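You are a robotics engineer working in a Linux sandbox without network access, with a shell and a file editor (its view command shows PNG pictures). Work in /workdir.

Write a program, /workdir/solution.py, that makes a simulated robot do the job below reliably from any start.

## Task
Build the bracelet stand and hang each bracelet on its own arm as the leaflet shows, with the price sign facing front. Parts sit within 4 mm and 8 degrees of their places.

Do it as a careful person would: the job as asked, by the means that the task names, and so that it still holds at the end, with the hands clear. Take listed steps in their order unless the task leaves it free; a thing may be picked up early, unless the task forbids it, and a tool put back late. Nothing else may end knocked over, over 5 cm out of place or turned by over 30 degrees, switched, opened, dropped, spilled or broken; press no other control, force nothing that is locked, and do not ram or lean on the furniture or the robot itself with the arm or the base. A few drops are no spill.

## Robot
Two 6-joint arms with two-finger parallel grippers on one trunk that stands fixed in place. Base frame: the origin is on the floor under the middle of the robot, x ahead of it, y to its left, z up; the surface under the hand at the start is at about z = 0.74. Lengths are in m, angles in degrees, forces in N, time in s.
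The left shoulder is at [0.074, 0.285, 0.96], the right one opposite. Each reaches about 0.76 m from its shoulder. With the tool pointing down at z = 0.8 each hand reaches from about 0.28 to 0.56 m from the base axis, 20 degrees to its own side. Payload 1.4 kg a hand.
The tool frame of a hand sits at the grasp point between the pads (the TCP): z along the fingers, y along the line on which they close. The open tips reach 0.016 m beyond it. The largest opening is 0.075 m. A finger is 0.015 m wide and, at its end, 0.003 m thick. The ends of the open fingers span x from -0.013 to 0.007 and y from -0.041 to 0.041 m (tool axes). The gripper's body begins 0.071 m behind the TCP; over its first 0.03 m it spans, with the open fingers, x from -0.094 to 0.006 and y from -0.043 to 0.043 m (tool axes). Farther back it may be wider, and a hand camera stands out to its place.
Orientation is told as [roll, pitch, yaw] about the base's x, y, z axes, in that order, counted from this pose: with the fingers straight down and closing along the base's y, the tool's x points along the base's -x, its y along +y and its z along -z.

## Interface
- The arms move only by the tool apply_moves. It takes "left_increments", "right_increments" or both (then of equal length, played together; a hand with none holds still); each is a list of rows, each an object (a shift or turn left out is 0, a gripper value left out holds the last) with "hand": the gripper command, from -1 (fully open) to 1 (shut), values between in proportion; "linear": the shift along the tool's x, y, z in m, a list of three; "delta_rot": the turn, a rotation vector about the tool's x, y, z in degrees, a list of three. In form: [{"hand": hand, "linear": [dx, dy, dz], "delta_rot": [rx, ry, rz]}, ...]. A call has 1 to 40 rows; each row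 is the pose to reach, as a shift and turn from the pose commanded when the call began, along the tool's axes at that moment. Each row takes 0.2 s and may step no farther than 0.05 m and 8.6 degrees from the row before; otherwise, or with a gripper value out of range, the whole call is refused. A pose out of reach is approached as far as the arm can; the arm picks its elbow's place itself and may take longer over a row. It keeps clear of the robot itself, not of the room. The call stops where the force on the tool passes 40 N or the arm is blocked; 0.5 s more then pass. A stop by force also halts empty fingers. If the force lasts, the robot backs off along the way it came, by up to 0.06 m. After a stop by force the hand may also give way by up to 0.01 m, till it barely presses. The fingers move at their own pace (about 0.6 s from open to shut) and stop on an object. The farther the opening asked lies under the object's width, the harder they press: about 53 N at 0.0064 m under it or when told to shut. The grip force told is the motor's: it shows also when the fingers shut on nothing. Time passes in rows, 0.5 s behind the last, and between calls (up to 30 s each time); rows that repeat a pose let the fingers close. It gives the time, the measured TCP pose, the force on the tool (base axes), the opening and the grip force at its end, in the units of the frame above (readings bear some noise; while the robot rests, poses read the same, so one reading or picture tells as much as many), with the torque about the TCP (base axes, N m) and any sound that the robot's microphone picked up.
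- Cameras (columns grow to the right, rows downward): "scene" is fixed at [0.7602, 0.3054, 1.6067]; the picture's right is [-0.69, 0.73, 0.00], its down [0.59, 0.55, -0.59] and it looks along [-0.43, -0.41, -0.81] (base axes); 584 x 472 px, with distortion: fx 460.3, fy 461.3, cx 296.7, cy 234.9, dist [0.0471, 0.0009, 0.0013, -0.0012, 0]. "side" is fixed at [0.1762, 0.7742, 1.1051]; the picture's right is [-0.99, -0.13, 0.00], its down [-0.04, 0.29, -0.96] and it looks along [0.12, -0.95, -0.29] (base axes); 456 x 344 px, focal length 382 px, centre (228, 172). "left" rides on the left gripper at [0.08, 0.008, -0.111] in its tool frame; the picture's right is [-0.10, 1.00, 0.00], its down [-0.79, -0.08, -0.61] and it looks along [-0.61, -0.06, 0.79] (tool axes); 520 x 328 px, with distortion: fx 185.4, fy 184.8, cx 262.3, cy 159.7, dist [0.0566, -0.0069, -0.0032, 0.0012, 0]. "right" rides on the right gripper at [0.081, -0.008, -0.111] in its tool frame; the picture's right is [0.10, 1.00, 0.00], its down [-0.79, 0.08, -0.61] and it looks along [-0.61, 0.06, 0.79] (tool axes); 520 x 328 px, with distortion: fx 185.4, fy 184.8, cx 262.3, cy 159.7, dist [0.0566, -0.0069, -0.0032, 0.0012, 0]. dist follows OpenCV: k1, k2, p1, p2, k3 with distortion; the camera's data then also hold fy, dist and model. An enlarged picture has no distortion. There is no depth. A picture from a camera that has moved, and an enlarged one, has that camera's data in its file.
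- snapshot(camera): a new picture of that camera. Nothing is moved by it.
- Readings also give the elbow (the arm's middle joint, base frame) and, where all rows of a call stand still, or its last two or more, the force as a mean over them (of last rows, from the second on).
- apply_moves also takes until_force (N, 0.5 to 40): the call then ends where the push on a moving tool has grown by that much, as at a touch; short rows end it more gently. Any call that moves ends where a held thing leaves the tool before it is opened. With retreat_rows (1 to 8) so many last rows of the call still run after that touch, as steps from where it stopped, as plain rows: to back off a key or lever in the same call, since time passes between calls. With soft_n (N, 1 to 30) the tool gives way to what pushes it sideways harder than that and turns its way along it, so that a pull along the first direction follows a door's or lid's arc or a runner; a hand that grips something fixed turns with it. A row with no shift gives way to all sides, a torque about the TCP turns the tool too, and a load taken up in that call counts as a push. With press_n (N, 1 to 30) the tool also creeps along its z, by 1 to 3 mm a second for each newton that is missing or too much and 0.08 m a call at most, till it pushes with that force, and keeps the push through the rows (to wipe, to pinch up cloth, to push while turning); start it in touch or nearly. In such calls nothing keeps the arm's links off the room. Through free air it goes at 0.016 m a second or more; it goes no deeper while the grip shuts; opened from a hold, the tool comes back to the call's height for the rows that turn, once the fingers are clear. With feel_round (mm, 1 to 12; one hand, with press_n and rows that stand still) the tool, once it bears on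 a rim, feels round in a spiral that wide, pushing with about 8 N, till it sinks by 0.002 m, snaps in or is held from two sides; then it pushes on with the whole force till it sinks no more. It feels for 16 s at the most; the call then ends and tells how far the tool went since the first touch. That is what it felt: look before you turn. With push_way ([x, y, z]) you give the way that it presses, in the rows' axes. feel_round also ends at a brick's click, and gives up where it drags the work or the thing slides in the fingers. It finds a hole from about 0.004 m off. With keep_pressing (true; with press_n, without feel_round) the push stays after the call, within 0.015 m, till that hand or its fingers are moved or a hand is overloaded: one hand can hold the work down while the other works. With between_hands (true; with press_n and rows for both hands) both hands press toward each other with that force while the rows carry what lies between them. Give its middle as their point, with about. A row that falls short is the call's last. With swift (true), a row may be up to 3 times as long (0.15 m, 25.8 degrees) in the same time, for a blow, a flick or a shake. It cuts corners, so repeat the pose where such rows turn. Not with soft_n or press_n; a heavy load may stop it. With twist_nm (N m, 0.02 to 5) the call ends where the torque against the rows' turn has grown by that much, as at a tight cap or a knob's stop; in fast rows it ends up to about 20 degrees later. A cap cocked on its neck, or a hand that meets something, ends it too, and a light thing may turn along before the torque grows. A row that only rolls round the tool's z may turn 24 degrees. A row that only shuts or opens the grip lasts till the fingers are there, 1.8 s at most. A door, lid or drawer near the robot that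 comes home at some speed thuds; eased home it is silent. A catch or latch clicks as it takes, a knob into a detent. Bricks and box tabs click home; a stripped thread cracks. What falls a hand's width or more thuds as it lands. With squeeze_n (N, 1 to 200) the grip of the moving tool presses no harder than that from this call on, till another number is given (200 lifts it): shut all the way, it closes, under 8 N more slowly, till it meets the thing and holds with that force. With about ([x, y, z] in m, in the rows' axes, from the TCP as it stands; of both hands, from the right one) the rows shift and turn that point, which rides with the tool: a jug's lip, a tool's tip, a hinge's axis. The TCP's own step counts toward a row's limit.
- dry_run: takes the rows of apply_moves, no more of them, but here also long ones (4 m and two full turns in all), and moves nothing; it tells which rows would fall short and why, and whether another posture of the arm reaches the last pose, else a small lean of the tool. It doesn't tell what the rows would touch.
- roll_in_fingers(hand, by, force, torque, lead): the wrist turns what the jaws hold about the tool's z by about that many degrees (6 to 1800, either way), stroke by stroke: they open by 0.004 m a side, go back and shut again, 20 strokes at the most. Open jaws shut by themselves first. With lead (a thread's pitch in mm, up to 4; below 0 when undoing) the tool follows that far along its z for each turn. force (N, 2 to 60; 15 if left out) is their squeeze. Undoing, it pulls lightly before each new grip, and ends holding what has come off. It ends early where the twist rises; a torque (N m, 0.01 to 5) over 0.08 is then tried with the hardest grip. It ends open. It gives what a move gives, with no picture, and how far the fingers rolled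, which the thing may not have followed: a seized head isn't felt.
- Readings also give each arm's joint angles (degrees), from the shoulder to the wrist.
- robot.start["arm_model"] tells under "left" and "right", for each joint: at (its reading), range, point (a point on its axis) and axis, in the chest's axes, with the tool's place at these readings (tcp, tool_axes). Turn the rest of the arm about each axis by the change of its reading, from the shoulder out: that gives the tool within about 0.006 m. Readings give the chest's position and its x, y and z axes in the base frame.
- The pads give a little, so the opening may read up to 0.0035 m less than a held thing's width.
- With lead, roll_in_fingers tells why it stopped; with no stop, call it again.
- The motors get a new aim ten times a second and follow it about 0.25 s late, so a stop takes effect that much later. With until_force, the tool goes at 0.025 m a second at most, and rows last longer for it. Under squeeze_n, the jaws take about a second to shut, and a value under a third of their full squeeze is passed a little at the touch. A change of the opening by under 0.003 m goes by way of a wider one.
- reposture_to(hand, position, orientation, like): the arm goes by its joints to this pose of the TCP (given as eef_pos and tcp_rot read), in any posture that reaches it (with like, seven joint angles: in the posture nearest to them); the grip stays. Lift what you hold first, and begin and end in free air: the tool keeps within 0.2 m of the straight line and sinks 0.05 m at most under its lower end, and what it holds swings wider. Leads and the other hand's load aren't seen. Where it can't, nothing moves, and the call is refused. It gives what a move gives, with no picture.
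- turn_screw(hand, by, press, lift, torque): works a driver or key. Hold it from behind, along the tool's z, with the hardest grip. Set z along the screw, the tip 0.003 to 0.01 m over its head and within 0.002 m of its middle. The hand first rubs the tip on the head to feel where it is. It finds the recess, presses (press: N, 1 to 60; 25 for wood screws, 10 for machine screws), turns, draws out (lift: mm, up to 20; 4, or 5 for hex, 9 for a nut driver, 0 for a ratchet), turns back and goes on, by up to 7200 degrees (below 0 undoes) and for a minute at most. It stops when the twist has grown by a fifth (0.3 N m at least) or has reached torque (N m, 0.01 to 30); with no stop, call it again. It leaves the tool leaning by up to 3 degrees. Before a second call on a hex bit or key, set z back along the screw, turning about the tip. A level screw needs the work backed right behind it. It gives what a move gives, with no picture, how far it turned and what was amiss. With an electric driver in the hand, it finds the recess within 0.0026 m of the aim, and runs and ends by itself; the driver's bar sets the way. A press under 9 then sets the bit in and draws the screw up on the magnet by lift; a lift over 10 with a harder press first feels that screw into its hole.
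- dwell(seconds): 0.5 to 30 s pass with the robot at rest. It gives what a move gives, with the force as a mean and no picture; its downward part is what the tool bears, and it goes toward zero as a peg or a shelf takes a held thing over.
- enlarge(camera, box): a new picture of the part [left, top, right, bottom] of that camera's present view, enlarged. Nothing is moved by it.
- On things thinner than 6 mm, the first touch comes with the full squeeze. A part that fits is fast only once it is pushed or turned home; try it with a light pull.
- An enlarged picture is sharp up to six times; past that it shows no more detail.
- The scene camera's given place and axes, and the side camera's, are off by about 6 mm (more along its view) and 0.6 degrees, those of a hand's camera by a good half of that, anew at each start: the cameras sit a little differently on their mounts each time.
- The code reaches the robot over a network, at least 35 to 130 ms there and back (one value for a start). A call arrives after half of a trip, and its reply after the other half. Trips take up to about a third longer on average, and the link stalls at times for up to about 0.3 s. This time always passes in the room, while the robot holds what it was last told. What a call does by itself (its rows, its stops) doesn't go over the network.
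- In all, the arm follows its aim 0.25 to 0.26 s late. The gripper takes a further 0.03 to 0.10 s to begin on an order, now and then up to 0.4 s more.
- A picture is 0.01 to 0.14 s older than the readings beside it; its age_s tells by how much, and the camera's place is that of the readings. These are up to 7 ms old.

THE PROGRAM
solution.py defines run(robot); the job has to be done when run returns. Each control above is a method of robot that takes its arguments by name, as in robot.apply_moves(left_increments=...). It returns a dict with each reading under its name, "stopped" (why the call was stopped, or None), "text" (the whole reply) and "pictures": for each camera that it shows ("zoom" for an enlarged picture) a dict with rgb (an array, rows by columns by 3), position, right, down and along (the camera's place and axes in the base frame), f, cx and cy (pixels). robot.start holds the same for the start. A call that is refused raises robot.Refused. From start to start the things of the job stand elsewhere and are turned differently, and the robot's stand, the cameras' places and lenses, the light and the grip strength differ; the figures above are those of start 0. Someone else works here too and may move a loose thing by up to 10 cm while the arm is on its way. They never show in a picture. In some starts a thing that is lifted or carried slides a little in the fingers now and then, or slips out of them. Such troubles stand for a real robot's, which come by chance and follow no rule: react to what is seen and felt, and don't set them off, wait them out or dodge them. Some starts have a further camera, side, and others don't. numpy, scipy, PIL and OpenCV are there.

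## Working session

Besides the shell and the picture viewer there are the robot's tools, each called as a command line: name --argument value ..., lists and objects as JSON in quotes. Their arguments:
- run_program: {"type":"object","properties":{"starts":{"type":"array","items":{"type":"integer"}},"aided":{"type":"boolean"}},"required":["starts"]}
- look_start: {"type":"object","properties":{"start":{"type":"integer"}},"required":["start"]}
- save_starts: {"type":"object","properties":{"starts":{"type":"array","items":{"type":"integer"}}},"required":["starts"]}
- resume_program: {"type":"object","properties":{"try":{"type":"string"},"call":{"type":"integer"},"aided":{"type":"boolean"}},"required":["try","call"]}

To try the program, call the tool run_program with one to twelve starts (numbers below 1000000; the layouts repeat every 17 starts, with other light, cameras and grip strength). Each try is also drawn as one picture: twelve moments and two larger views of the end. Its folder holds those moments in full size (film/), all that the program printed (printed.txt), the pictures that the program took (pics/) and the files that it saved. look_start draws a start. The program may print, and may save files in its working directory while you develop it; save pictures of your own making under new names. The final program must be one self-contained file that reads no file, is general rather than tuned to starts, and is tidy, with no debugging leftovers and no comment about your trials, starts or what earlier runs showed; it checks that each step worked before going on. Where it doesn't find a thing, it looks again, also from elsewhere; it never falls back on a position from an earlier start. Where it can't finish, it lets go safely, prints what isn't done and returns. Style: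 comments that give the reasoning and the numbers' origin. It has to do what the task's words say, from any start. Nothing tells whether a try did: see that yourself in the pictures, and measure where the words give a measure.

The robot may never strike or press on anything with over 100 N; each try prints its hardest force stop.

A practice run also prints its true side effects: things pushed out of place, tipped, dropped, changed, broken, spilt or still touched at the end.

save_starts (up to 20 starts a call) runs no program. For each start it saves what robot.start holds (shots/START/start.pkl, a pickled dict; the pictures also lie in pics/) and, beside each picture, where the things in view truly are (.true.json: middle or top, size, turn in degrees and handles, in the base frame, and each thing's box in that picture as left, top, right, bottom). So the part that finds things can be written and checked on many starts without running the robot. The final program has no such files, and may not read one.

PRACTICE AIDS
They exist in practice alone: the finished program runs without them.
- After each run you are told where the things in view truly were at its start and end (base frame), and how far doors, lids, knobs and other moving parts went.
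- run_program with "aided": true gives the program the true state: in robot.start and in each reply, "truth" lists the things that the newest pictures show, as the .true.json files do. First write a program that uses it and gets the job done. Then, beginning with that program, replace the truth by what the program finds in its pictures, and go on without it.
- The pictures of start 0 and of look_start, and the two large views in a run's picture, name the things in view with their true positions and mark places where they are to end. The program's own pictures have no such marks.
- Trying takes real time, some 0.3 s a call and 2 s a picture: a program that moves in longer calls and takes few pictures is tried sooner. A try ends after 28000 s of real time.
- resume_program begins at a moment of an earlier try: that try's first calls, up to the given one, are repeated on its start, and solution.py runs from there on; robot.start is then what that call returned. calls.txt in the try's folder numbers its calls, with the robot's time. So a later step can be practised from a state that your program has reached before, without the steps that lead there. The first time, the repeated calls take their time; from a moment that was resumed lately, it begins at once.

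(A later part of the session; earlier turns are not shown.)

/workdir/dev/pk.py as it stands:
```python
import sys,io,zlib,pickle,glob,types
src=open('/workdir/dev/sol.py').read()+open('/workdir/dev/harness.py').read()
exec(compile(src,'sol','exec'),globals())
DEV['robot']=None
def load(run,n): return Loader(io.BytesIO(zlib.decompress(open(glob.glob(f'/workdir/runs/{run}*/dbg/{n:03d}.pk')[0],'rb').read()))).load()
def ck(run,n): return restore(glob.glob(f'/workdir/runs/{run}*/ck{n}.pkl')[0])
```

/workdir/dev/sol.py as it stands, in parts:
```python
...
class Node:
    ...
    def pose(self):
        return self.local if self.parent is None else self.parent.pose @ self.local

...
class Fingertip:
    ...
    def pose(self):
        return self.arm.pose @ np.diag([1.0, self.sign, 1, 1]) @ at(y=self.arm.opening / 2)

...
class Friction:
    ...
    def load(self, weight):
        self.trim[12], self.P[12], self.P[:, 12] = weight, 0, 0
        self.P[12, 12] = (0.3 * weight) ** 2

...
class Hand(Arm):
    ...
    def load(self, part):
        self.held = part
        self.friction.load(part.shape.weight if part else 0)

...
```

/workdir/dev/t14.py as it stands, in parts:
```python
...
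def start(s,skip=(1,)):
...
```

```bash
cd /workdir; for d in runs/03[3-7]_* runs/02[7-9]* runs/03[0-2]*; do s=${d##*start}; l=$(grep -m1 "seek carton" $d/log.txt 2>/dev/null); m=$(grep -m1 "seek leaflet" $d/log.txt 2>/dev/null); [ -n "$l" ] && echo "$((s%17)) $s $l $m"; done | sort -n | cut -c1-130
```

```text
0 17    seek carton 0.94 [ 694.2 -599.2  739.9] False    seek leaflet 0.98 [545.2  64.4 740.1] False
0 34    seek carton 0.94 [ 701.8 -595.4  740. ] False    seek leaflet 0.97 [547.4  65.7 740.1] False
0 51    seek carton 0.95 [ 696.4 -592.4  739.9] False    seek leaflet 0.89 [544.6  68.7 740.1] False
0 68    seek carton 0.91 [ 697.5 -596.4  739.9] False    seek leaflet 0.91 [545.5  69.3 740. ] False
1 18    seek carton 0.97 [ 854.5 -380.9  739.9] False    seek leaflet 0.90 [690.5 332.9 740. ] False
1 35    seek carton 0.96 [ 855.4 -377.4  739.9] False    seek leaflet 0.90 [685.4 340.3 740. ] False
1 52    seek carton 0.97 [ 857.  -382.3  739.9] False    seek leaflet 0.85 [687.8 326.4 740.1] False
1 69    seek carton 0.96 [ 856.4 -380.3  739.9] False    seek leaflet 0.83 [695.4 369.7 740. ] False
2 19    seek carton 0.96 [ 774.3 -486.5  740. ] False    seek leaflet 0.88 [658.6 242.6 740. ] False
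2 36    seek carton 0.94 [ 774.4 -480.8  740. ] False    seek leaflet 0.99 [641.6 230.5 740.1] False
2 53    seek carton 0.94 [ 777.8 -482.2  740. ] False    seek leaflet 0.82 [656.8 255.8 740. ] False
2 70    seek carton 0.85 [ 775.2 -485.1  740. ] False    seek leaflet 0.97 [639.6 226.7 740. ] False
3 37    seek carton 0.68 [ 767.1 -494.2  740. ] False    seek leaflet 0.81 [627.3  94.9 740. ] False
3 54    seek carton 0.96 [ 768.8 -529.9  739.9] False    seek leaflet 0.96 [607.9  48.9 740.1] False
3 71    seek carton 0.96 [ 770.2 -527.5  739.9] False    seek leaflet 0.79 [609.3  92.5 740. ] False
3 88    seek carton 0.72 [ 762.5 -503.6  740. ] False    seek leaflet 0.92 [613.4  47.5 740.1] False
4 38    seek carton 0.96 [ 832.1 -472.2  739.9] False    seek leaflet 0.84 [659.7 178.5 740.1] False
4 55    seek carton 0.97 [ 831.9 -471.   739.9] False    seek leaflet 0.78 [669.7 233.6 740. ] False
4 72    seek carton 0.95 [ 836.2 -470.3  740. ] False    seek leaflet 0.91 [664.2 190.3 740. ] False
4 89    seek carton 0.97 [ 830.8 -478.7  739.9] False    seek leaflet 0.72 [676.9 205.6 740. ] False
5 22    seek carton 0.95 [ 854.6 -586.5  739.9] False    seek leaflet 0.85 [690.1 100.3 740. ] False
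5 39    seek carton 0.96 [ 851.3 -586.8  740. ] False    seek leaflet 0.89 [688.7 112.1 740. ] False
5 56    seek carton 0.95 [ 851.1 -586.8  740. ] False    seek leaflet 0.97 [684.4 111.7 740.2] False
5 73    seek carton 0.96 [ 852.1 -584.6  740. ] False    seek leaflet 0.77 [707.6 141.5 740. ] False
5 90    seek carton 0.97 [ 852.2 -587.9  739.9] False    seek leaflet 0.98 [685.8 107.2 740.1] False
6 23    seek carton 0.96 [ 766.7 -435.7  739.9] False    seek leaflet 0.92 [610.8 188.2 740. ] False
6 40    seek carton 0.80 [ 766.7 -435.8  739.9] False    seek leaflet 0.79 [623.8 201.1 740. ] False
6 57    seek carton 0.96 [ 760.1 -436.7  740. ] False    seek leaflet 0.73 [608.6  62.2 740.1] False
7 24    seek carton 0.63 [ 918.2 -547.   740.1] False    seek leaflet 0.92 [769.6  95.7 740. ] False
7 41    seek carton 0.96 [ 921.1 -581.3  740. ] False    seek leaflet 0.91 [770.8  81.8 740. ] False
7 58    seek carton 0.72 [ 914.3 -571.9  740.1] False    seek leaflet 0.87 [766.8  96.7 740. ] False
7 75    seek carton 0.52 [418.2 172.7 740. ] False    seek leaflet 0.77 [770.1 133.7 740.1] False
8 25    seek carton 0.92 [ 863.8 -544.5  740. ] False    seek leaflet 0.87 [697.3  16.9 740.1] False
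8 42    seek carton 0.96 [ 866.6 -540.8  739.9] False    seek leaflet 0.98 [692.   19.  740.2] False
8 59    seek carton 0.95 [ 858.8 -543.8  740. ] False    seek leaflet 0.97 [691.8  15.4 740.2] False
8 76    seek carton 0.96 [ 864.8 -539.1  739.9] False    seek leaflet 0.85 [691.7  19.1 739.9] False
9 26    seek carton 0.98 [ 821.7 -431.9  739.9] False    seek leaflet 0.98 [668.9 260.1 740.1] False
9 43    seek carton 0.84 [ 824.7 -425.1  739.9] False    seek leaflet 0.96 [668.2 267.  740. ] False
9 60    seek carton 0.97 [ 819.4 -433.3  739.9] False    seek leaflet 0.98 [666.8 258.6 740.2] False
9 77    seek carton 0.79 [ 820.8 -429.   739.9] False    seek leaflet 0.89 [671.2 249.6 739.9] False
9 94    seek carton 0.97 [ 820.4 -434.1  739.9] False    seek leaflet 0.98 [668.7 260.3 740.1] False
10 27    seek carton 0.96 [ 810.6 -448.5  739.9] False    seek leaflet 0.76 [633.3 230.  740. ] False
10 44    seek carton 0.97 [ 817.7 -446.4  739.9] False    seek leaflet 0.98 [640.  235.7 740.1] False
10 61    seek carton 0.96 [ 813.  -449.6  739.9] False    seek leaflet 0.94 [646.9 232.7 740. ] False
10 78    seek carton 0.94 [ 805.7 -448.3  739.9] False    seek leaflet 0.97 [637.  230.2 740.1] False
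11 28    seek carton 0.97 [ 875.6 -526.3  740. ] False    seek leaflet 0.99 [717.2 166.9 740.1] False
11 45    seek carton 0.79 [ 859.4 -480.8  740.1] False    seek leaflet 0.75 [733.4 231.3 740. ] False
11 62    seek carton 0.97 [ 882.3 -518.5  740. ] False    seek leaflet 0.97 [721.1 175.1 740. ] False
11 79    seek carton 0.97 [ 880.7 -520.   740. ] False    seek leaflet 0.99 [717.1 171.  740.1] False
12 46    seek carton 0.96 [ 860.1 -534.6  739.9] False    seek leaflet 0.98 [667.2 229.4 740. ] False
12 63    seek carton 0.92 [ 863.6 -532.9  739.9] False    seek leaflet 0.91 [671.7 230.7 739.9] False
12 80    seek carton 0.76 [ 868.  -540.6  739.9] False    seek leaflet 0.97 [667.8 229.4 740.1] False
13 47    seek carton 0.96 [ 764.7 -489.9  739.9] False    seek leaflet 0.97 [599.5 182.7 740.1] False
13 64    seek carton 0.96 [ 762.9 -493.2  739.9] False    seek leaflet 0.98 [600.8 180.1 740.1] False
13 81    seek carton 0.96 [ 767.  -486.5  739.9] False    seek leaflet 0.92 [598.9 190.8 740. ] False
14 48    seek carton 0.97 [ 879.6 -425.9  739.9] False    seek leaflet 0.98 [694.  337.9 740.1] False
14 65    seek carton 0.97 [ 879.  -423.8  739.9] False    seek leaflet 0.91 [696.6 341.4 740.1] False
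14 82    seek carton 0.97 [ 879.6 -427.3  739.9] False    seek leaflet 0.77 [698.8 402.1 740.1] False
15 49    seek carton 0.96 [ 762.  -430.8  739.9] False    seek leaflet 0.94 [606.  197.4 740.1] False
15 66    seek carton 0.69 [ 754.9 -402.2  739.9] False    seek leaflet 0.82 [602.8 221.1 740.1] False
16 50    seek carton 0.96 [ 919.4 -537.1  739.9] False    seek leaflet 0.87 [722.  169.5 740. ] False
16 50    seek carton 0.96 [ 923.9 -534.2  739.9] False    seek leaflet 0.83 [724.7 163.3 740. ] False
16 84    seek carton 0.96 [ 919.1 -537.   739.9] False    seek leaflet 0.82 [730.  383.5 739.9] False
```

```bash
cd /workdir; python - <<'E'
import sys; sys.path.insert(0,'dev')
from pk import *
import glob
for n in sorted(int(f.split('ck')[-1][:-4]) for f in glob.glob('runs/037_start79/ck*.pkl'))[13:20]:
    job,*m=ck('037_start79',n)
    B=job.things['base'].pose
    print(n,[ (k,(job.things[k].pose[:3,3]*1e3).round().tolist()) for k in ('green',)], [(k,(job.things[k].local[0,3]*1e3).round(1), round(np.degrees(np.arccos(min(abs(job.things[k].local[0,1]),1))),1)) for k in ('orange','red','black','pink','blue')])
E
grep -n "TRUTH" runs/037_start79/log.txt | head -20;  grep -n "TRUTH" runs/037_start68/log.txt | head; grep -n "TRUTH" runs/037_start90/log.txt | head
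```

```text
485 [('green', [450.0, 257.0, 786.0])] [('orange', np.float64(53.1), np.float64(10.8)), ('red', np.float64(-51.7), np.float64(3.8)), ('black', np.float64(52.9), np.float64(2.2)), ('pink', np.float64(51.3), np.float64(4.2)), ('blue', np.float64(-51.6), np.float64(0.6))]
513 [('green', [382.0, 210.0, 1078.0])] [('orange', np.float64(53.1), np.float64(10.8)), ('red', np.float64(-51.7), np.float64(3.8)), ('black', np.float64(52.9), np.float64(2.3)), ('pink', np.float64(51.3), np.float64(4.2)), ('blue', np.float64(-51.6), np.float64(0.6))]
548 [('green', [204.0, 506.0, 1012.0])] [('orange', np.float64(51.7), np.float64(10.4)), ('red', np.float64(-48.6), np.float64(4.2)), ('black', np.float64(52.2), np.float64(4.9)), ('pink', np.float64(52.0), np.float64(0.7)), ('blue', np.float64(-51.4), np.float64(1.1))]
572 [('green', [366.0, 546.0, 786.0])] [('orange', np.float64(53.0), np.float64(3.3)), ('red', np.float64(-48.5), np.float64(4.2)), ('black', np.float64(52.5), np.float64(4.0)), ('pink', np.float64(52.0), np.float64(0.7)), ('blue', np.float64(-51.4), np.float64(1.1))]
593 [('green', [366.0, 546.0, 786.0])] [('orange', np.float64(53.1), np.float64(3.3)), ('red', np.float64(-51.8), np.float64(2.5)), ('black', np.float64(52.5), np.float64(4.0)), ('pink', np.float64(52.0), np.float64(0.7)), ('blue', np.float64(-51.4), np.float64(1.1))]
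603 [('green', [366.0, 546.0, 786.0])] [('orange', np.float64(53.1), np.float64(3.3)), ('red', np.float64(-51.8), np.float64(2.5)), ('black', np.float64(52.5), np.float64(4.0)), ('pink', np.float64(52.0), np.float64(0.7)), ('blue', np.float64(-51.4), np.float64(1.1))]
700 [('green', [444.0, -122.0, 879.0])] [('orange', np.float64(53.6), np.float64(5.2)), ('red', np.float64(-51.4), np.float64(2.8)), ('black', np.float64(51.8), np.float64(2.3)), ('pink', np.float64(52.2), np.float64(0.9)), ('blue', np.float64(-51.0), np.float64(0.8))]
419:  TRUTH 395 orange stone bracelet [-1.  0.  0. -3.]
451:  TRUTH 428 orange stone bracelet [ 2. -4. -1. -9.]
572:  TRUTH 553 green stone bracelet [ 0.  0.  0. 21.]
580:  TRUTH 562 orange stone bracelet [-2. -2.  1.  0.]
600:  TRUTH 577 black stone bracelet [ 1. -3.  1. -1.]
603:  TRUTH 579 red stone bracelet [ 4. -2.  0.  3.]
605:  TRUTH 580 red stone bracelet [-2.  2.  1. -5.]
148:  TRUTH 153 stand base [15.  3.  0. -3.]
149:  TRUTH 153 short post [15.  5.  0. -3.]
150:  TRUTH 153 medium post [18.  2.  1. -2.]
151:  TRUTH 153 tall post [14. -2.  0. -3.]
154:  TRUTH 155 stand base [3. 0. 0. 0.]
155:  TRUTH 155 short post [3. 0. 0. 0.]
156:  TRUTH 155 medium post [3. 1. 0. 0.]
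157:  TRUTH 155 tall post [3. 1. 0. 0.]
159:  TRUTH 156 stand base [8. 0. 0. 1.]
160:  TRUTH 156 short post [8. 0. 0. 1.]
128:  TRUTH 130 tall post [3. 1. 0. 1.]
131:  TRUTH 132 stand base [18.  7.  0.  0.]
132:  TRUTH 132 tall post [17.  6.  0.  0.]
136:  TRUTH 135 tall post [-3.  0.  0.  0.]
```

View /workdir/runs/037_start79/film.png

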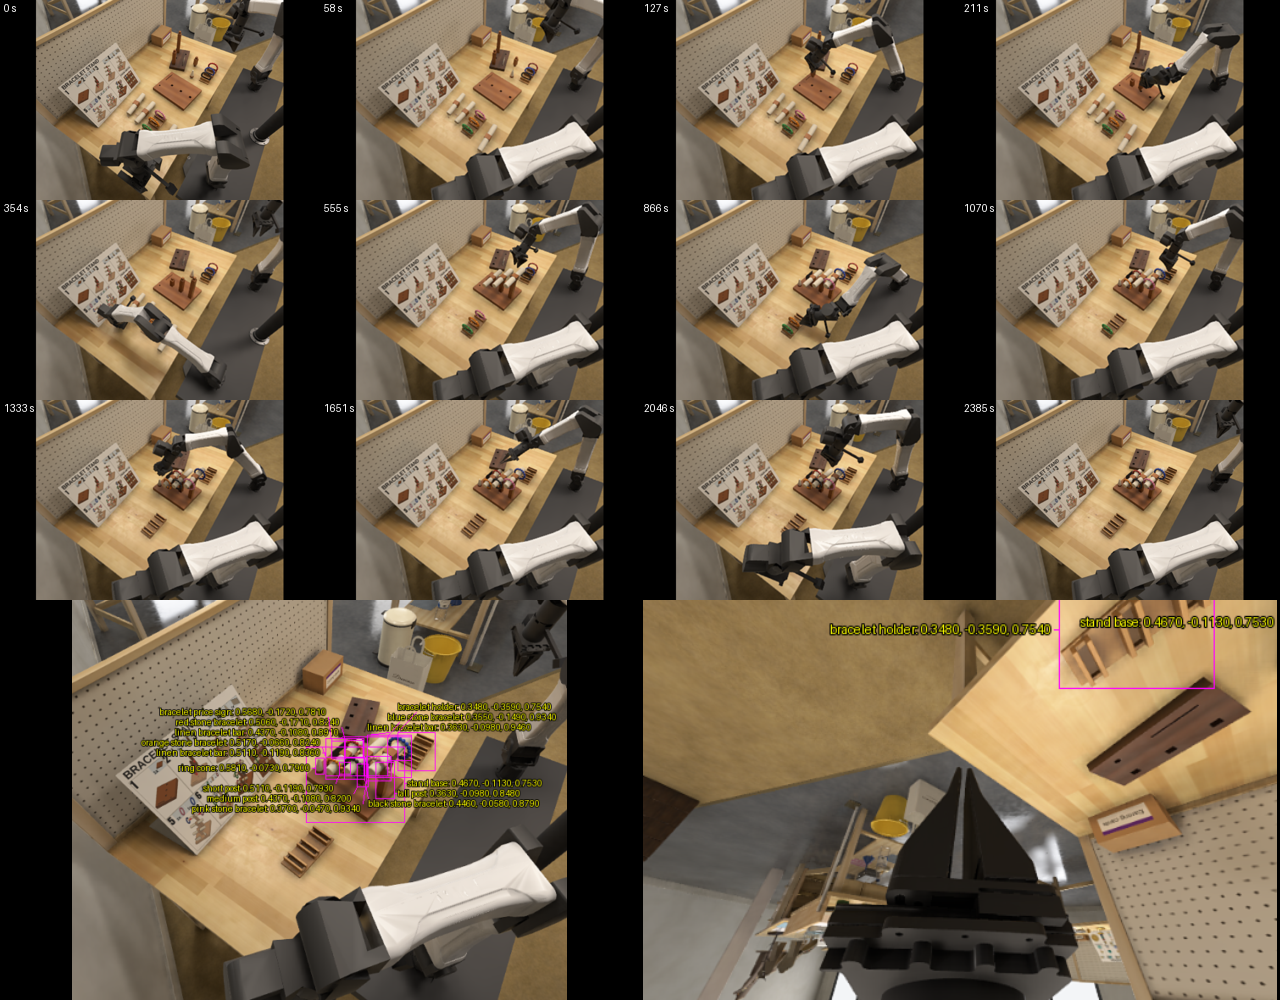

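```bash
cd /workdir; sed -n 22,150p runs/037_start90/log.txt | grep -v nudge | cut -c1-170
```

```text
pick c37 t92 cpu12 right cost 0.8 at [100.6   0.   50.4] tall post
  p1 c39 right f191 tall post True 1.00/1.00/104 moved 2.4/0.3 +2/2
  p2 c41 right f226 tall post True 1.00/1.00/138 moved 2.3/0.2 +1/2
  slide c42 miss [-0.4 -1.   0.1] 0.3 deg Fz -0 w 38.4 
  p3 c43 right f208 tall post True 1.00/1.00/114 moved 0.3/0.1 +1/2
  slide c44 miss [-1.2  0.9 -2.1] 0.4 deg Fz -1 w 38.4 
  slide c46 miss [ 1.8 -1.   0.6] 0.4 deg Fz -0 w 23.3 kg 0.79
   along 0.00 0.0
  p4 c48 right f191 tall post True 1.00/1.00/65 moved 0.6/0.2 
plug c48 t124 cpu12 right cost 0.0 at [97.9 -0.4 51.4] tall post
  p5 c51 right f191 tall post True 0.98/0.96/65 moved 0.3/0.0 
  p6 c52 right f191 base None 0.00/0.00/0 moved 0.0/0.0; tall post True 1.00/1.00/65 moved 0.1/0.1 
  p7 c54 right f941 tall post True 0.98/0.96/158 moved 1.4/0.3; base None 0.00/0.00/0 moved 0.1/0.0 
  p8 c55 scene f3784 tall post True 0.99/0.95/122 moved 12.2/1.3; base True 0.99/0.97/223 moved 10.1/0.4 
go_and_see c55 t138 cpu12 left tall post base
  p9 c58 left f191  +2/2
  p10 c59 left f684 tall post True 0.99/0.99/259 moved 0.7/0.5; base True 0.96/0.76/280 moved 0.5/0.3 
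go_and_see c59 t148 cpu13 left tall post base
  p11 c62 left f191  +2/2
  p12 c63 left f870 tall post True 0.97/0.93/205 moved 0.5/0.3; base True 0.97/0.95/228 moved 0.9/0.3 
   doubt 0.37
   offset [ 3.   0.8 28.3]
  p13 c67 right f950 tall post True 0.94/0.73/155 moved 0.3/0.1; base None 0.00/0.00/0 moved 0.4/0.1 
  p14 c68 left f870 tall post True 0.96/0.90/214 moved 0.5/0.0; base True 0.95/0.89/229 moved 0.4/0.1 
go_and_see c68 t165 cpu13 left tall post base
  p15 c70 left f191  +2/2
  p16 c71 left f1121 tall post True 0.98/0.97/142 moved 1.1/0.2; base True 1.00/0.96/227 moved 1.2/0.1 
   doubt 0.27
   offset [ 0.7  4.6 29.3]
   lowered [ 0.3  0.6 18.2]
  slide c74 miss [ 2.  -0.4  0.1] 0.2 deg Fz -0 w 23.3 kg 0.75
   wiggled [ 0.7  1.5 17.1]
  slide c75 miss [2.5 0.9 1.2] 0.4 deg Fz -1 w 23.3 kg 0.75
   wiggled [-1.   0.7 17.4]
  slide c76 miss [2.1 0.5 2.3] 0.4 deg Fz -0 w 23.3 kg 0.75
   wiggled [-0.  -0.6 18.6]
  slide c77 miss [1.9 0.4 1.8] 0.2 deg Fz -0 w 23.3 kg 0.75
   wiggled [ 0.1 -0.7 18.8]
  slide c78 miss [1.4 0.4 1.4] 0.3 deg Fz 1 w 23.3 kg 0.75
   wiggled [ 0.  -1.1 18.4]
  slide c79 miss [ 0.7 -0.1  1.5] 0.3 deg Fz 0 w 23.3 kg 0.75
   wiggled [ 0.4 -1.5 18.5]
  slide c80 miss [0.3 0.3 1.5] 0.2 deg Fz -0 w 23.3 kg 0.75
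   wiggled [-0.4 -1.2 18.5]
  slide c81 miss [ 1.1  0.6 -0.3] 0.3 deg Fz -2 w 23.3 kg 0.72
  p17 c82 right f191 tall post True 0.98/0.96/64 moved 0.9/0.1 
  p18 c83 right f969 tall post True 0.96/0.88/162 moved 1.3/0.3; base None 0.00/0.00/0 moved 0.2/0.1 
  p19 c84 left f1133 tall post True 0.97/0.91/150 moved 2.6/0.5; base True 0.99/0.95/221 moved 1.5/0.2 
  p20 c85 scene f3822 tall post True 0.99/0.98/125 moved 1.2/0.5; base True 0.99/0.97/196 moved 2.0/0.1 
   doubt 0.47
   offset [-1.4  0.6 28.9]
  p21 c88 right f940 tall post True 0.99/0.93/156 moved 0.3/0.1; base None 0.00/0.00/0 moved 0.3/0.1 
  p22 c89 left f1133 tall post True 0.99/0.98/139 moved 0.4/0.1; base True 0.99/0.93/228 moved 0.3/0.0 
  p23 c90 scene f3822 tall post True 0.98/0.91/125 moved 1.2/0.1; base True 0.99/0.96/196 moved 1.4/0.1 
   doubt 0.37
   offset [-2.   3.4 30.3]
   lowered [-0.4 -0.9 16.5]
  slide c95 miss [0.1 0.6 1.3] 0.2 deg Fz -1 w 23.3 kg 0.73
   wiggled [-0.7 -0.5 16.8]
  slide c96 miss [0.1 0.5 0.5] 0.2 deg Fz -1 w 23.3 kg 0.73
   wiggled [-0.1 -0.7 16.3]
  slide c97 miss [0.5 0.7 1.2] 0.1 deg Fz -2 w 23.3 kg 0.73
   wiggled [-0.2 -0.2 16.5]
  slide c98 miss [1.3 1.9 1.4] 0.4 deg Fz -1 w 23.3 kg 0.73
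   wiggled [-1.3  0.4 16.9]
  slide c99 miss [0.9 1.9 1.5] 0.4 deg Fz -1 w 23.3 kg 0.73
   wiggled [-0.4 -0.7 17.4]
  slide c100 miss [ 0.8  2.  -0.3] 0.2 deg Fz -1 w 23.3 kg 0.73
   wiggled [-0.3 -0.9 16.1]
  slide c101 miss [ 1.4  3.2 -0.7] 0.7 deg Fz -2 w 23.3 kg 0.73
   wiggled [-1.2 -0.  14.4]
  slide c102 miss [-0.3  0.2  1.1] 0.2 deg Fz 0 w 23.3 kg 0.73
   pushed 0 [-0.9 -0.3 -0.9]
  p24 c103 right f896 tall post True 0.99/0.97/158 moved 0.2/0.3; base True 1.00/1.00/102 moved 1.8/0.8 
  p25 c104 left f1122 tall post True 0.97/0.93/147 moved 0.7/0.2; base True 0.99/0.93/179 moved 0.3/0.0 
  p26 c105 scene f3822 tall post True 0.98/0.93/119 moved 0.7/0.1; base True 1.00/1.00/167 moved 0.7/0.2 
   doubt 0.50
   offset [-0.4  0.9  0.7]
  slide c107 miss [-0.6  0.6 -0.7] 0.4 deg Fz -1 w 38.2 
  p27 c108 right f223 tall post True 1.00/1.00/135 moved 1.0/0.3 +1/1
DONE tall post 71 [-0.   0.  -0.2 -0.3  0.1 -0.1]
checkpoint 108 t 286.2
pick c108 t286 cpu16 right cost 7.0 at [58.5 -0.  26.6] bar
  p28 c113 right f191 bar True 1.00/1.00/116 moved 6.3/0.8 +1/1
  p29 c115 right f292 bar True 1.00/1.00/225 moved 2.0/0.4 +1/1
  slide c116 miss [-0.1 -0.2 -0.2] 0.2 deg Fz -0 w 45.1 
  p30 c117 right f271 bar True 0.98/0.89/223 moved 0.3/0.1 +1/1
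  >> 118 dry_run ['every row is in reach']
  slide c119 miss [-0.1 -0.1  0.3] 0.3 deg Fz -0 w 45.1 
  slide c121 miss [-0.3 -0.2 -2.8] 0.2 deg Fz -1 w 29.8 kg 0.73
  p31 c122 right f243 bar True 0.99/0.95/184 moved 0.4/0.5 +1/1
plug c122 t324 cpu17 right cost 0.2 at [58.6  0.3 27.1] bar
  >> 123 dry_run ['every row is in reach']
  >> 125 dry_run ['every row is in reach']
  >> 127 dry_run ['every row is in reach']
  >> 129 dry_run ['every row is in reach']
  >> 130 apply_moves ['the right forearm leant on something, up to 13 N']
  TRUTH 130 tall post [3. 1. 0. 1.]
  >> 131 dry_run ['every row is in reach']
  >> 132 apply_moves ['the right forearm leant on something, up to 36 N', 'hardest press of base, trunk or arm so far: 32 N', 'stops so far: 1', 'stopped in row 29 (right
  TRUTH 132 stand base [18.  7.  0.  0.]
  TRUTH 132 tall post [17.  6.  0.  0.]
  >> 133 dry_run ['right hand would fall short: row 33, 34, 35, 36 (row 33: joint 4 at its end (1 is at the shoulder); short by 0.004 m and 0.0 degrees; another posture o
  >> 134 dry_run ['every row is in reach']
  >> 135 apply_moves ['the right forearm leant on something, up to 11 N', 'hardest press of base, trunk or arm so far: 32 N', 'stops so far: 1']
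  TRUTH 135 tall post [-3.  0.  0.  0.]
  >> 136 dry_run ['every row is in reach']
  >> 137 apply_moves ['hardest press of base, trunk or arm so far: 32 N', 'stops so far: 1']
DROP at [611.8  99.1 902.7] [-0.9 -0.5  0.1]
  >> 138 apply_moves ['hardest press of base, trunk or arm so far: 32 N', 'stops so far: 1']
  >> 139 apply_moves ['hardest press of base, trunk or arm so far: 32 N', 'stops so far: 1']
  >> 140 apply_moves ['hardest press of base, trunk or arm so far: 32 N', 'stops so far: 1']
Trying again: the held thing left the tool
RECOVER 140 the held thing left the tool
checkpoint 140 t 384.5
  >> 141 dry_run ['right hand would fall short: row 4, 5, 6, 7, 8, 9, 10 (row 4: joint 4 at its end (1 is at the shoulder); short by 0.005 m and 0.0 degrees; no clear pos
  >> 142 dry_run ['right hand would fall short: row 11, 12 (row 11: joint 4 at its end (1 is at the shoulder); short by 0.01 m and 0.0 degrees; another posture of the arm
Trying again: the right arm would meet the robot's body
RECOVER 142 the right arm would meet the robot's body
checkpoint 142 t 384.5
```

```bash
cd /workdir; awk '/DONE bar 27/{f=1} f' runs/037_start68/log.txt | grep -v nudge | cut -c1-150 | head -75
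```

```text
DONE bar 27 [-0.  -0.  -0.4  0.2  0.1  0.2]
checkpoint 260 t 624.2
pick c260 t624 cpu43 right cost 3.0 at [10.6 -0.  64.8] cone
  p79 c263 right f191 cone True 0.91/0.78/66 moved 3.4/0.3 +1/1
  p80 c265 right f410 cone True 0.94/0.91/125 moved 1.1/0.5 +1/1
  slide c266 miss [ 0.2 -0.4  0.9] 0.1 deg Fz -1 w 29.8 
  p81 c267 right f379 cone True 0.90/0.86/124 moved 0.7/0.1 +1/1
  slide c268 miss [-0.8  0.7  0.2] 0.2 deg Fz 0 w 29.8 
  slide c270 miss [-0.9  0.9 -0.9] 0.2 deg Fz -0 w 15.2 kg 0.10
  p82 c271 right f344 cone True 0.96/0.96/107 moved 1.6/0.9 +1/1
plug c271 t650 cpu44 right cost 1.4 at [10.6 -0.9 64.1] cone
  p83 c274 right f309 cone True 0.89/0.83/96 moved 0.3/0.5 +1/3
  p84 c275 right f191 base False 0.00/0.00/0 moved 0.1/0.0; cone True 0.85/0.83/59 moved 0.1/0.1 +1/2
  p85 c276 right f284 base False 0.00/0.00/0 moved 0.1/0.0 +2/4
  p86 c277 scene f1568 base True 0.99/0.98/271 moved 0.3/0.1 +4/4
  p87 c279 right f738 cone False 0.00/0.00/0 moved 0.0/0.0; base False 0.00/0.00/0 moved 0.0/0.0 +0/2
  p88 c280 right f309 cone False 0.00/0.00/0 moved 0.0/0.0 +2/3
  p89 c281 scene f3021 cone True 0.94/0.91/77 moved 1.0/0.4 +3/3
  p90 c282 right f191 base False 0.00/0.00/0 moved 0.2/0.0 +2/3
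  p91 c283 right f273 base False 0.00/0.00/0 moved 0.1/0.0 +3/4
  p92 c284 scene f1560 base True 1.00/1.00/248 moved 0.2/0.1 +4/4
  p93 c285 right f727 cone False 0.00/0.00/0 moved 0.0/0.0; base False 0.00/0.00/0 moved 0.0/0.0 +0/2
  p94 c286 scene f3018 cone True 0.95/0.94/77 moved 0.2/0.2; base True 0.97/0.87/72 moved 0.2/0.0 +2/2
go_and_see c286 t671 cpu48 left cone base
  p95 c288 left f191  +3/4
  p96 c289 left f1127 cone True 0.66/0.43/170 moved 1.0/0.4; base False 0.00/0.00/0 moved 0.4/0.0 +0/2
go_and_see c289 t682 cpu50 left cone base
  p97 c291 left f191  +4/4
  p98 c292 left f1120 cone True 0.87/0.79/187 moved 3.9/0.4; base True 0.91/0.87/254 moved 6.8/0.6 +1/2
   doubt 1.17
   offset [-8.3 12.6 26.8]
  >> 296 dry_run ['every row is in reach']
  >> 298 dry_run ['every row is in reach']
  p99 c300 right f727 cone False 0.00/0.00/0 moved 0.0/0.0; base False 0.00/0.00/0 moved 0.0/0.0 +0/2
  p100 c301 right f311 cone False 0.00/0.00/0 moved 0.0/0.0 +0/3
  p101 c302 scene f3018 cone True 0.88/0.83/90 moved 0.9/0.2 +3/3
  p102 c303 right f191 base False 0.00/0.00/0 moved 0.5/0.1 +2/3
  p103 c304 right f275 base False 0.00/0.00/0 moved 0.3/0.0 +2/4
  p104 c305 scene f1568 base True 0.99/0.98/254 moved 0.3/0.0 +4/4
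  p105 c306 right f727 cone False 0.00/0.00/0 moved 0.0/0.0; base False 0.00/0.00/0 moved 0.0/0.0 +0/2
  p106 c307 left f1081 cone True 0.84/0.81/197 moved 1.3/0.4; base True 0.93/0.91/256 moved 2.0/0.2 +2/2
  p107 c308 scene f3018 cone True 0.91/0.87/91 moved 0.1/0.1; base True 0.99/0.90/84 moved 0.1/0.0 +2/2
   doubt 0.35
   offset [-16.9   5.9  25.6]
  >> 314 dry_run ['every row is in reach']
   lowered [ 1.  -0.9  7.5]
  >> 316 dry_run ['every row is in reach']
  slide c317 miss [ 0.3 -0.6  1. ] 0.2 deg Fz 3 w 15.1 kg 0.10
   pushed 0 [ 1.  0. -1.]
  p108 c318 right f741 cone False 0.00/0.00/0 moved 0.0/0.0; base False 0.00/0.00/0 moved 0.0/0.0 +0/2
  p109 c319 right f311 cone False 0.00/0.00/0 moved 0.0/0.0 +1/3
  p110 c320 scene f2989 cone None 0.00/0.00/5 moved 0.3/0.0 +3/3
  p111 c321 left f491 cone True 0.89/0.85/64 moved 0.6/0.1 +3/3
  p112 c322 right f191 base False 0.00/0.00/0 moved 0.0/0.0 +1/3
  p113 c323 right f250 base False 0.00/0.00/0 moved 0.1/0.0 +2/4
  p114 c324 scene f1568 base True 1.00/0.98/235 moved 0.1/0.1 +4/4
  p115 c325 right f747 cone False 0.00/0.00/0 moved 0.0/0.0; base False 0.00/0.00/0 moved 0.0/0.0 +0/2
   doubt 0.64
   offset [ 0.9  0.8 -0.4]
  >> 327 dry_run ['every row is in reach']
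  slide c328 miss [ 0.6 -0.1 -0.6] 0.2 deg Fz -0 w 29.1 
  p116 c329 right f361 cone False 0.00/0.00/0 moved 0.9/0.2 +2/3
  p117 c330 scene f3021 cone True 0.97/0.90/63 moved 0.8/0.2 +3/3
DONE cone 70 [ 0.2  0.1 -0.7  0.2  0.   0. ]
checkpoint 330 t 724.2
pick c330 t724 cpu58 right cost 1.1 at [14.4 -0.  43.5] sign
  >> 332 dry_run ['every row is in reach']
  >> 334 dry_run ['every row is in reach']
  p118 c336 right f191 sign True 0.93/0.85/45 moved 3.5/0.8 +3/4
  p119 c338 right f326 sign True 0.98/0.58/92 moved 4.7/2.4 +3/4
  slide c339 miss [-1.7  1.6 -1.2] 0.5 deg Fz -0 w 17.2 
  p120 c340 right f298 sign True 0.97/0.60/93 moved 0.5/0.4 +3/4
  slide c341 miss [ 0.8 -0.2  0.2] 0.1 deg Fz 1 w 17.2 
  slide c343 miss [-0.2  0.1 -1.8] 0.1 deg Fz -0 w 2.1 kg 0.10
  p121 c344 right f278 sign True 0.98/0.94/83 moved 0.6/0.9 +3/4
```

```bash
cd /workdir; grep -n ">> 13[0-5]\|>> 14[12]" runs/037_start90/log.txt | cut -c1-600; sed -n 60,226p src/a_geometry.py; grep -h ">>" runs/03[47]_*/log.txt | grep -v "every row is in reach" | cut -c1-260 | sed 's/>> [0-9]* //' | sort | uniq -c | sort -rn | head -30
```

```text
127:  >> 130 apply_moves ['the right forearm leant on something, up to 13 N']
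129:  >> 131 dry_run ['every row is in reach']
130:  >> 132 apply_moves ['the right forearm leant on something, up to 36 N', 'hardest press of base, trunk or arm so far: 32 N', 'stops so far: 1', 'stopped in row 29 (right hand): the arm was blocked (forearm on something outside); the commanded pose is now the measured one']
133:  >> 133 dry_run ['right hand would fall short: row 33, 34, 35, 36 (row 33: joint 4 at its end (1 is at the shoulder); short by 0.004 m and 0.0 degrees; another posture of the arm reaches the last pose)']
134:  >> 134 dry_run ['every row is in reach']
135:  >> 135 apply_moves ['the right forearm leant on something, up to 11 N', 'hardest press of base, trunk or arm so far: 32 N', 'stops so far: 1']
146:  >> 141 dry_run ['right hand would fall short: row 4, 5, 6, 7, 8, 9, 10 (row 4: joint 4 at its end (1 is at the shoulder); short by 0.005 m and 0.0 degrees; no clear posture reaches the last pose from here; it does with the tool turned by [-10.0, 11.0, -2.0] degrees about the base axes)']
147:  >> 142 dry_run ['right hand would fall short: row 11, 12 (row 11: joint 4 at its end (1 is at the shoulder); short by 0.01 m and 0.0 degrees; another posture of the arm reaches the last pose)']
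    T[..., i, j] = -np.sin(a)
    return T


def rx(degrees):
    return turn(0, degrees)


def ry(degrees):
    return turn(1, degrees)


def rz(degrees):
    return turn(2, degrees)


def inv(T):
    U = np.zeros(T.shape)
    U[..., :3, :3] = T[..., :3, :3].swapaxes(-1, -2)
    U[..., :3, 3:] = -U[..., :3, :3] @ T[..., :3, 3:]
    U[..., 3, 3] = 1
    return U


def apply(T, points):
    return np.asarray(points) @ T[..., :3, :3].swapaxes(-1, -2) + T[..., None, :3, 3]


def chain(*sets):
    """All products of one pose from each set."""
    out = EYE[None]
    for s in sets:
        out = (out[:, None] @ np.reshape(s, (1, -1, 4, 4))).reshape(-1, 4, 4)
    return out


def from_twist(v):
    T = at(*v[:3])
    T[:3, :3] = cv2.Rodrigues(np.array(v[3:], float))[0]
    return T


def to_twist(T):
    return np.r_[T[:3, 3], Rotation.from_matrix(T[:3, :3]).as_rotvec()]


def adjoint(T):
    """Carries a twist from the axes of T into those of its parent."""
    A = np.zeros((6, 6))
    A[:3, :3] = A[3:, 3:] = T[:3, :3]
    A[:3, 3:] = np.cross(T[:3, 3], T[:3, :3].T).T
    return A


def gap(A, B):
    """Distance and angle between two poses."""
    cos = ((A[..., :3, :3] * B[..., :3, :3]).sum((-1, -2)) - 1) / 2
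    return norm(A[..., :3, 3] - B[..., :3, 3], axis=-1), np.degrees(np.arccos(np.clip(cos, -1, 1)))


def line(A, B, step):
    """Poses along the straight way from A (left out) to B."""
    v = to_twist(inv(A) @ B)
    n = int(max(norm(v[:3]), 0.2 * norm(v[3:])) / step) + 1
    return np.array([A @ from_twist(v * i / n) for i in range(1, n + 1)])


def spread(shift, degrees):
    """Covariance of a twist; each argument is one standard deviation or three."""
    return np.diag(np.r_[shift * np.ones(3), np.radians(degrees) * np.ones(3)] ** 2)


DOWN = ry(180)


def tool(x, y, z, yaw=0.0, tilt=0.0):
    """Tool pose with the fingers tilted from straight down toward the heading yaw."""
    return at(x, y, z) @ rz(yaw) @ ry(-np.asarray(tilt)) @ DOWN


# ----------------------------------------------------------------------------------------- kinematics
# Link lengths and ranges are those of robot.start["arm_model"]. The joints are yaw, shoulder, elbow,
# wrist pitch, wrist swing and roll, counted alike for both arms.

SIDES = {"left": 1, "right": -1}
UPPER_ARM, FOREARM, FOREARM_BEND = 0.264, np.hypot(0.245, 0.06), np.degrees(np.arctan2(0.06, 0.245))
WRIST, TCP = 0.074, np.array([0.044, 0.0, 0.1663])
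# The elbow is kept from its stretched position and the swing from the wrist's singular one.
LOW = np.array([-115, -86, 27, -85, -76, -115.0])
HIGH = np.array([115, 115, 172, 85, 76, 115.0])
JOINT_AXES = np.array([[0, 0, 1], [0, 1, 0], [0, 1, 0], [0, 1, 0], [-1, 0, 0], [0, 0, -1.0]])


def links(side, q):
    """The frames behind each of the six joints, and the tool's."""
    q = np.moveaxis(q, -1, 0)
    frames = [at(0.06, 0.3 * side, 0.96) @ rz(q[0])]
    for step in (at(0.02) @ ry(q[1]), at(z=UPPER_ARM) @ ry(q[2] - 90), at(0.245, 0, 0.06) @ ry(q[3] - 90),
                 at(z=-WRIST) @ rx(-q[4]), rz(-q[5]), DOWN @ at(*TCP)):
        frames.append(frames[-1] @ step)
    return frames


def forward(side, q):
    return links(side, q)[-1]


def inverse(side, T):
    """Joint angles for tool poses; NaN where a pose is too far."""
    R = T[..., :3, :3]
    w = T[..., :3, 3] - R @ TCP - [0.06, 0.3 * side, 0.96]
    yaw = np.arctan2(w[..., 1], w[..., 0])
    outward = np.stack([np.cos(yaw), np.sin(yaw), 0 * yaw], -1)
    across = np.stack([-np.sin(yaw), np.cos(yaw), 0 * yaw], -1)
    tilt = np.arctan2((R[..., 2] * outward).sum(-1), -R[..., 2, 2])
    swing = -np.arcsin(np.clip((R[..., 2] * across).sum(-1), -1, 1))
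    roll = np.arctan2((R[..., 0] * across).sum(-1), (R[..., 1] * across).sum(-1))
    r = np.hypot(w[..., 0], w[..., 1]) - 0.02 - WRIST * np.sin(tilt)
    h = w[..., 2] + WRIST * np.cos(tilt)
    cos = (r * r + h * h - UPPER_ARM ** 2 - FOREARM ** 2) / (2 * UPPER_ARM * FOREARM)
    bend = np.arccos(np.where(abs(cos) <= 1, cos, np.nan))
    shoulder = np.arctan2(r, h) - np.arctan2(FOREARM * np.sin(bend), UPPER_ARM + FOREARM * cos)
    elbow = bend + np.radians(FOREARM_BEND)
    return np.degrees(np.stack([yaw, shoulder, elbow, np.pi - tilt - shoulder - elbow, swing, roll], -1))


def headroom(q):
    """Degrees left to the nearest end of a joint's range; those of a nearly stretched elbow give little reach."""
    return np.nan_to_num(np.minimum((q - LOW) * [1, 1, 0.5, 1, 1, 1], HIGH - q).min(-1), nan=-99)


def jacobian(side, q):
    """Twists of the six joints in the base frame, per radian, as columns."""
    frames = np.array(links(side, q)[:6])
    axes = (frames[:, :3, :3] @ JOINT_AXES[..., None])[..., 0]
    return np.c_[np.cross(frames[:, :3, 3], axes), axes].T


# Balls (x, y, z, radius) that fill the arm, by link. The sizes were measured in pictures of the robot.
ARM_BALLS = {
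    1: [(0, 0, z, 0.042) for z in (0.07, 0.12, 0.17, 0.22)],
    2: [(0, 0, 0, 0.048), (0.05, 0, 0.05, 0.042), (0.1, 0, 0.06, 0.038), (0.15, 0, 0.06, 0.038),
        (0.2, 0, 0.06, 0.038), (0.245, 0, 0.06, 0.044)],
    3: [(0.04, 0, -0.03, 0.04), (0.05, 0, -0.074, 0.034), (0.078, 0, -0.074, 0.036), (0, 0, -0.074, 0.034)],
    6: [(-0.044, 0, -0.11, 0.033), (-0.044, 0, -0.14, 0.033), (-0.08, 0, -0.098, 0.02),  # motors
        (0.088, 0, -0.121, 0.027), (0.05, 0, -0.126, 0.014), (0.025, 0, -0.128, 0.013),  # camera and its rod
        (0.0, 0, -0.13, 0.013)]
       + [(x, y, -0.077, 0.016) for x in (-0.082, -0.057, -0.032, -0.007) for y in (-0.03, 0, 0.03)]
       + [(x, 0, -0.066, 0.011) for x in (-0.036, -0.02, -0.004)],
}
# A finger is a triangular plate that thickens toward its root; y counts outward from its pad.
FINGER_BALLS = np.array([(x, y, z, r) for z, y, r, xs in (
    (0.0135, 0.001, 0.0027, (-0.002, 0.0045)), (0.007, 0.002, 0.004, (-0.009, -0.003, 0.0032)),
    (-0.001, 0.004, 0.005, (-0.016, -0.007, 0.002)), (-0.011, 0.007, 0.007, (-0.024, -0.012, 0.0)),
    (-0.024, 0.010, 0.0095, (-0.038, -0.02, -0.003)), (-0.04, 0.014, 0.012, (-0.062, -0.044, -0.025, -0.006)),
    (-0.06, 0.02, 0.017, (-0.047, -0.028, -0.009)), (-0.056, 0.014, 0.013, (-0.091, -0.07))) for x in xs])
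RADII = np.r_[[b[3] for balls in ARM_BALLS.values() for b in balls], FINGER_BALLS[:, 3], FINGER_BALLS[:, 3]]
FINGERS = slice(-2 * len(FINGER_BALLS), None)
HAND = slice(FINGERS.start - len(ARM_BALLS[6]), None)
PALM = slice(HAND.start, FINGERS.start)
FULL_OPEN = 0.075


def arm_balls(side, q, opening):
    frames = links(side, q)
    fingers = [apply(frames[6] @ at(y=s * opening / 2), FINGER_BALLS[:, :3] * [1, s, 1]) for s in (1, -1)]
    return np.concatenate([apply(frames[k], np.array(b)[:, :3]) for k, b in ARM_BALLS.items()] + fingers, -2)
     72   apply_moves ['hardest press of base, trunk or arm so far: 32 N', 'stops so far: 1']
      2   dry_run ['right hand would fall short: row 4, 5, 6, 7, 8, 9, 10 (row 4: joint 4 at its end (1 is at the shoulder); short by 0.005 m and 0.0 degrees; no clear posture reaches the last pose from here; it does with the tool turned by [-10.0, 11.0, -2.0] 
      2   apply_moves ['heard: thud']
      1   dry_run ['right hand would fall short: row 33, 34, 35, 36 (row 33: joint 4 at its end (1 is at the shoulder); short by 0.004 m and 0.0 degrees; another posture of the arm reaches the last pose)']
      1   dry_run ['right hand would fall short: row 14, 15, 16, 17, 18, 19, 20 (row 14: joint 4 at its end (1 is at the shoulder); short by 0.008 m and 1.0 degrees; another posture of the arm reaches the last pose)']
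      1   dry_run ['right hand would fall short: row 14, 15, 16, 17 (row 14: joint 4 at its end (1 is at the shoulder); short by 0.003 m and 1.0 degrees; another posture of the arm reaches the last pose)']
      1   dry_run ['right hand would fall short: row 11, 12 (row 11: joint 4 at its end (1 is at the shoulder); short by 0.01 m and 0.0 degrees; another posture of the arm reaches the last pose)']
      1   dry_run ['left hand would fall short: row 16 (row 16: joint 4 at its end (1 is at the shoulder); short by 0.003 m and 1.0 degrees; another posture of the arm reaches the last pose)']
      1   dry_run ["right hand would fall short: row 6, 7, 8, 9 (row 6: the arm would meet the robot's body; short by 0.005 m and 0.0 degrees; another posture of the arm reaches the last pose)"]
      1   dry_run ["right hand would fall short: row 5, 6, 7, 8, 9, 10, 11, 12, 13, 14, 15, 16, 17 (row 5: the arm would meet the robot's body; short by 0.016 m and 3.0 degrees; another posture of the arm reaches the last pose)"]
      1   dry_run ["right hand would fall short: row 5 (row 5: the arm would meet the robot's body; short by 0.008 m and 2.0 degrees; another posture of the arm reaches the last pose)"]
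      1   dry_run ["right hand would fall short: row 4, 5, 6, 7, 8, 9, 10 (row 4: the arm would meet the robot's body; short by 0.006 m and 0.0 degrees; no clear posture reaches the last pose from here; it does with the tool turned by [-11.0, 11.0, 1.0] degrees
      1   apply_moves ['the right forearm leant on something, up to 36 N', 'hardest press of base, trunk or arm so far: 32 N', 'stops so far: 1', 'stopped in row 29 (right hand): the arm was blocked (forearm on something outside); the commanded pose is now the 
      1   apply_moves ['the right forearm leant on something, up to 13 N']
      1   apply_moves ['the right forearm leant on something, up to 11 N', 'hardest press of base, trunk or arm so far: 32 N', 'stops so far: 1']
      1   apply_moves ['stopped in row 14 (left hand): the held thing left the tool; the commanded pose is now the measured one']
      1   apply_moves ['heard: thud', 'stopped in row 24 (left hand): the held thing left the tool; the commanded pose is now the measured one']
```

```bash
cd /workdir; grep -l "leant" runs/*/log.txt runs/*/printed.txt 2>/dev/null; grep -h "short by" runs/0[23]*/log.txt | sed 's/.*(row [0-9]*: //' | cut -c1-40 | sort | uniq -c | sort -rn | head; python - <<'E'
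import pickle,glob
s=pickle.load(open(sorted(glob.glob('shots/*/start.pkl'))[0],'rb'))
for j in s['arm_model']['right']['joints'] if 'joints' in s['arm_model']['right'] else [s['arm_model']['right']]: print(j)
E
grep -B12 -A6 "would meet" runs/037_start64/log.txt | grep -v nudge | cut -c1-250 | head -70
```

```text
runs/037_start90/log.txt
     16 joint 4 at its end (1 is at the shoulder
     15 the arm would meet the robot's body; sho
      1 the arm would meet the other arm; short 
{'at': [-5.02, 12.75, 0.0, 94.51, 72.65, 89.45, -6.23], 'range': [[-148.0, 173.0], [-88.0, 118.0], [0.0, 0.0], [2.0, 175.0], [-88.0, 88.0], [2.0, 178.0], [-118.0, 118.0]], 'point': [[0.06, -0.3, -0.0409], [0.0799, -0.3017, 0.0], [0.0799, -0.3017, 0.0], [0.138, -0.3068, 0.2575], [0.3888, -0.3289, 0.2421], [0.4282, -0.3324, 0.1681], [0.389, -0.3286, 0.1328]], 'axis': [[0.0, 0.0, 1.0], [0.0876, 0.9962, 0.0], [0.0, 0.0, 0.0], [0.0876, 0.9962, 0.0], [0.0876, 0.9962, 0.0], [-0.9962, 0.0876, -0.0015], [0.0024, 0.0094, -1.0]], 'slides': [False, False, False, False, False, False, False], 'tcp': [0.3453, -0.3283, 0.0017], 'tool_axes': [[-0.9998, -0.0211, -0.0026], [-0.0211, 0.9997, 0.0093], [0.0024, 0.0094, -1.0]]}
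   offset [0.2 0.1 1.2]
  slide c250 miss [0.8 0.3 0.1] 0.3 deg Fz 0 w 46.7 
  p89 c251 left f290 bar True 1.00/0.95/218 moved 0.8/0.4 +3/3
DONE bar 33 [ 0.  -0.   0.7  0.3 -0.1 -0.2]
checkpoint 251 t 611.2
pick c251 t611 cpu36 right cost 4.9 at [-9.2 -0.  58.1] cone
  p90 c254 right f191 cone True 0.93/0.64/44 moved 2.4/0.3 +2/3
  >> 255 dry_run ['every row is in reach']
  p91 c257 right f387 cone True 0.80/0.68/107 moved 0.8/0.8 +2/3
  >> 258 dry_run ['every row is in reach']
  slide c259 miss [ 0.2 -0.6  0.6] 0.4 deg Fz 0 w 31.5 
  p92 c260 right f353 cone True 0.84/0.80/103 moved 0.3/0.1 +2/3
  >> 261 dry_run ["right hand would fall short: row 4, 5, 6, 7, 8, 9, 10 (row 4: the arm would meet the robot's body; short by 0.006 m and 0.0 degrees; no clear posture reaches the last pose from here; it does with the tool turned by [-11.0, 11.0, 1.
Trying again: the right arm would meet the robot's body
RECOVER 261 the right arm would meet the robot's body
checkpoint 261 t 637.2
  >> 262 dry_run ['every row is in reach']
  slide c263 miss [-1.3  0.  -2.1] 0.6 deg Fz -1 w 31.5 
checkpoint 263 t 640.8
pick c263 t641 cpu40 right cost 4.1 at [-4.8  0.  64.7] cone
  >> 264 dry_run ['every row is in reach']
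  p93 c266 right f191 cone True 0.95/0.73/40 moved 1.7/0.3 +3/3
  >> 267 dry_run ['every row is in reach']
  p94 c269 right f397 cone True 0.64/0.45/107 moved 1.3/0.3 +2/3
  >> 270 dry_run ['every row is in reach']
  slide c271 miss [-0.6 -0.1  0.6] 0.3 deg Fz -0 w 29.6 
  p95 c272 right f366 cone True 0.64/0.55/109 moved 0.3/0.4 +1/3
  >> 273 dry_run ["right hand would fall short: row 6, 7, 8, 9 (row 6: the arm would meet the robot's body; short by 0.005 m and 0.0 degrees; another posture of the arm reaches the last pose)"]
Trying again: the right arm would meet the robot's body
RECOVER 273 the right arm would meet the robot's body
checkpoint 273 t 655.5
  >> 274 dry_run ['every row is in reach']
  slide c275 miss [ 0.2  0.6 -0.8] 0.1 deg Fz -0 w 29.6 
  >> 276 dry_run ['every row is in reach']
  >> 285 dry_run ['every row is in reach']
  >> 288 dry_run ['every row is in reach']
--
   seek black 0.74 [304.7 -37.  878.3] True
go_and_see c640 t1596 cpu129 right green
  p223 c643 right f191  +6/6
   seek green 0.93 [ 298.5 -139.2  879.8] True
go_and_see c643 t1609 cpu132 right orange
  p224 c645 right f191  +6/6
   seek orange 0.93 [378.7 -38.6 823.4] True
go_and_see c645 t1619 cpu135 right red
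  p225 c647 right f191  +5/6
   seek red 0.94 [ 373.5 -143.4  824. ] True
The stand is built and the bracelets hang on it.
truth: pin 0/0 blu 2/-1 bla 2/0 gre 2/0 ora 1/-1 red 1/-1
short:29 medium:41 tall:37 bar:36 bar:38 bar:33 [c261 p92 the right arm would meet the robot's body] [c273 p95 the right arm would meet the robot's body] cone:37 sign:59 pink:36 blue:28 orange:42 red:25 black:27 green:44 | calls 648 cpu 137 real 1703
```

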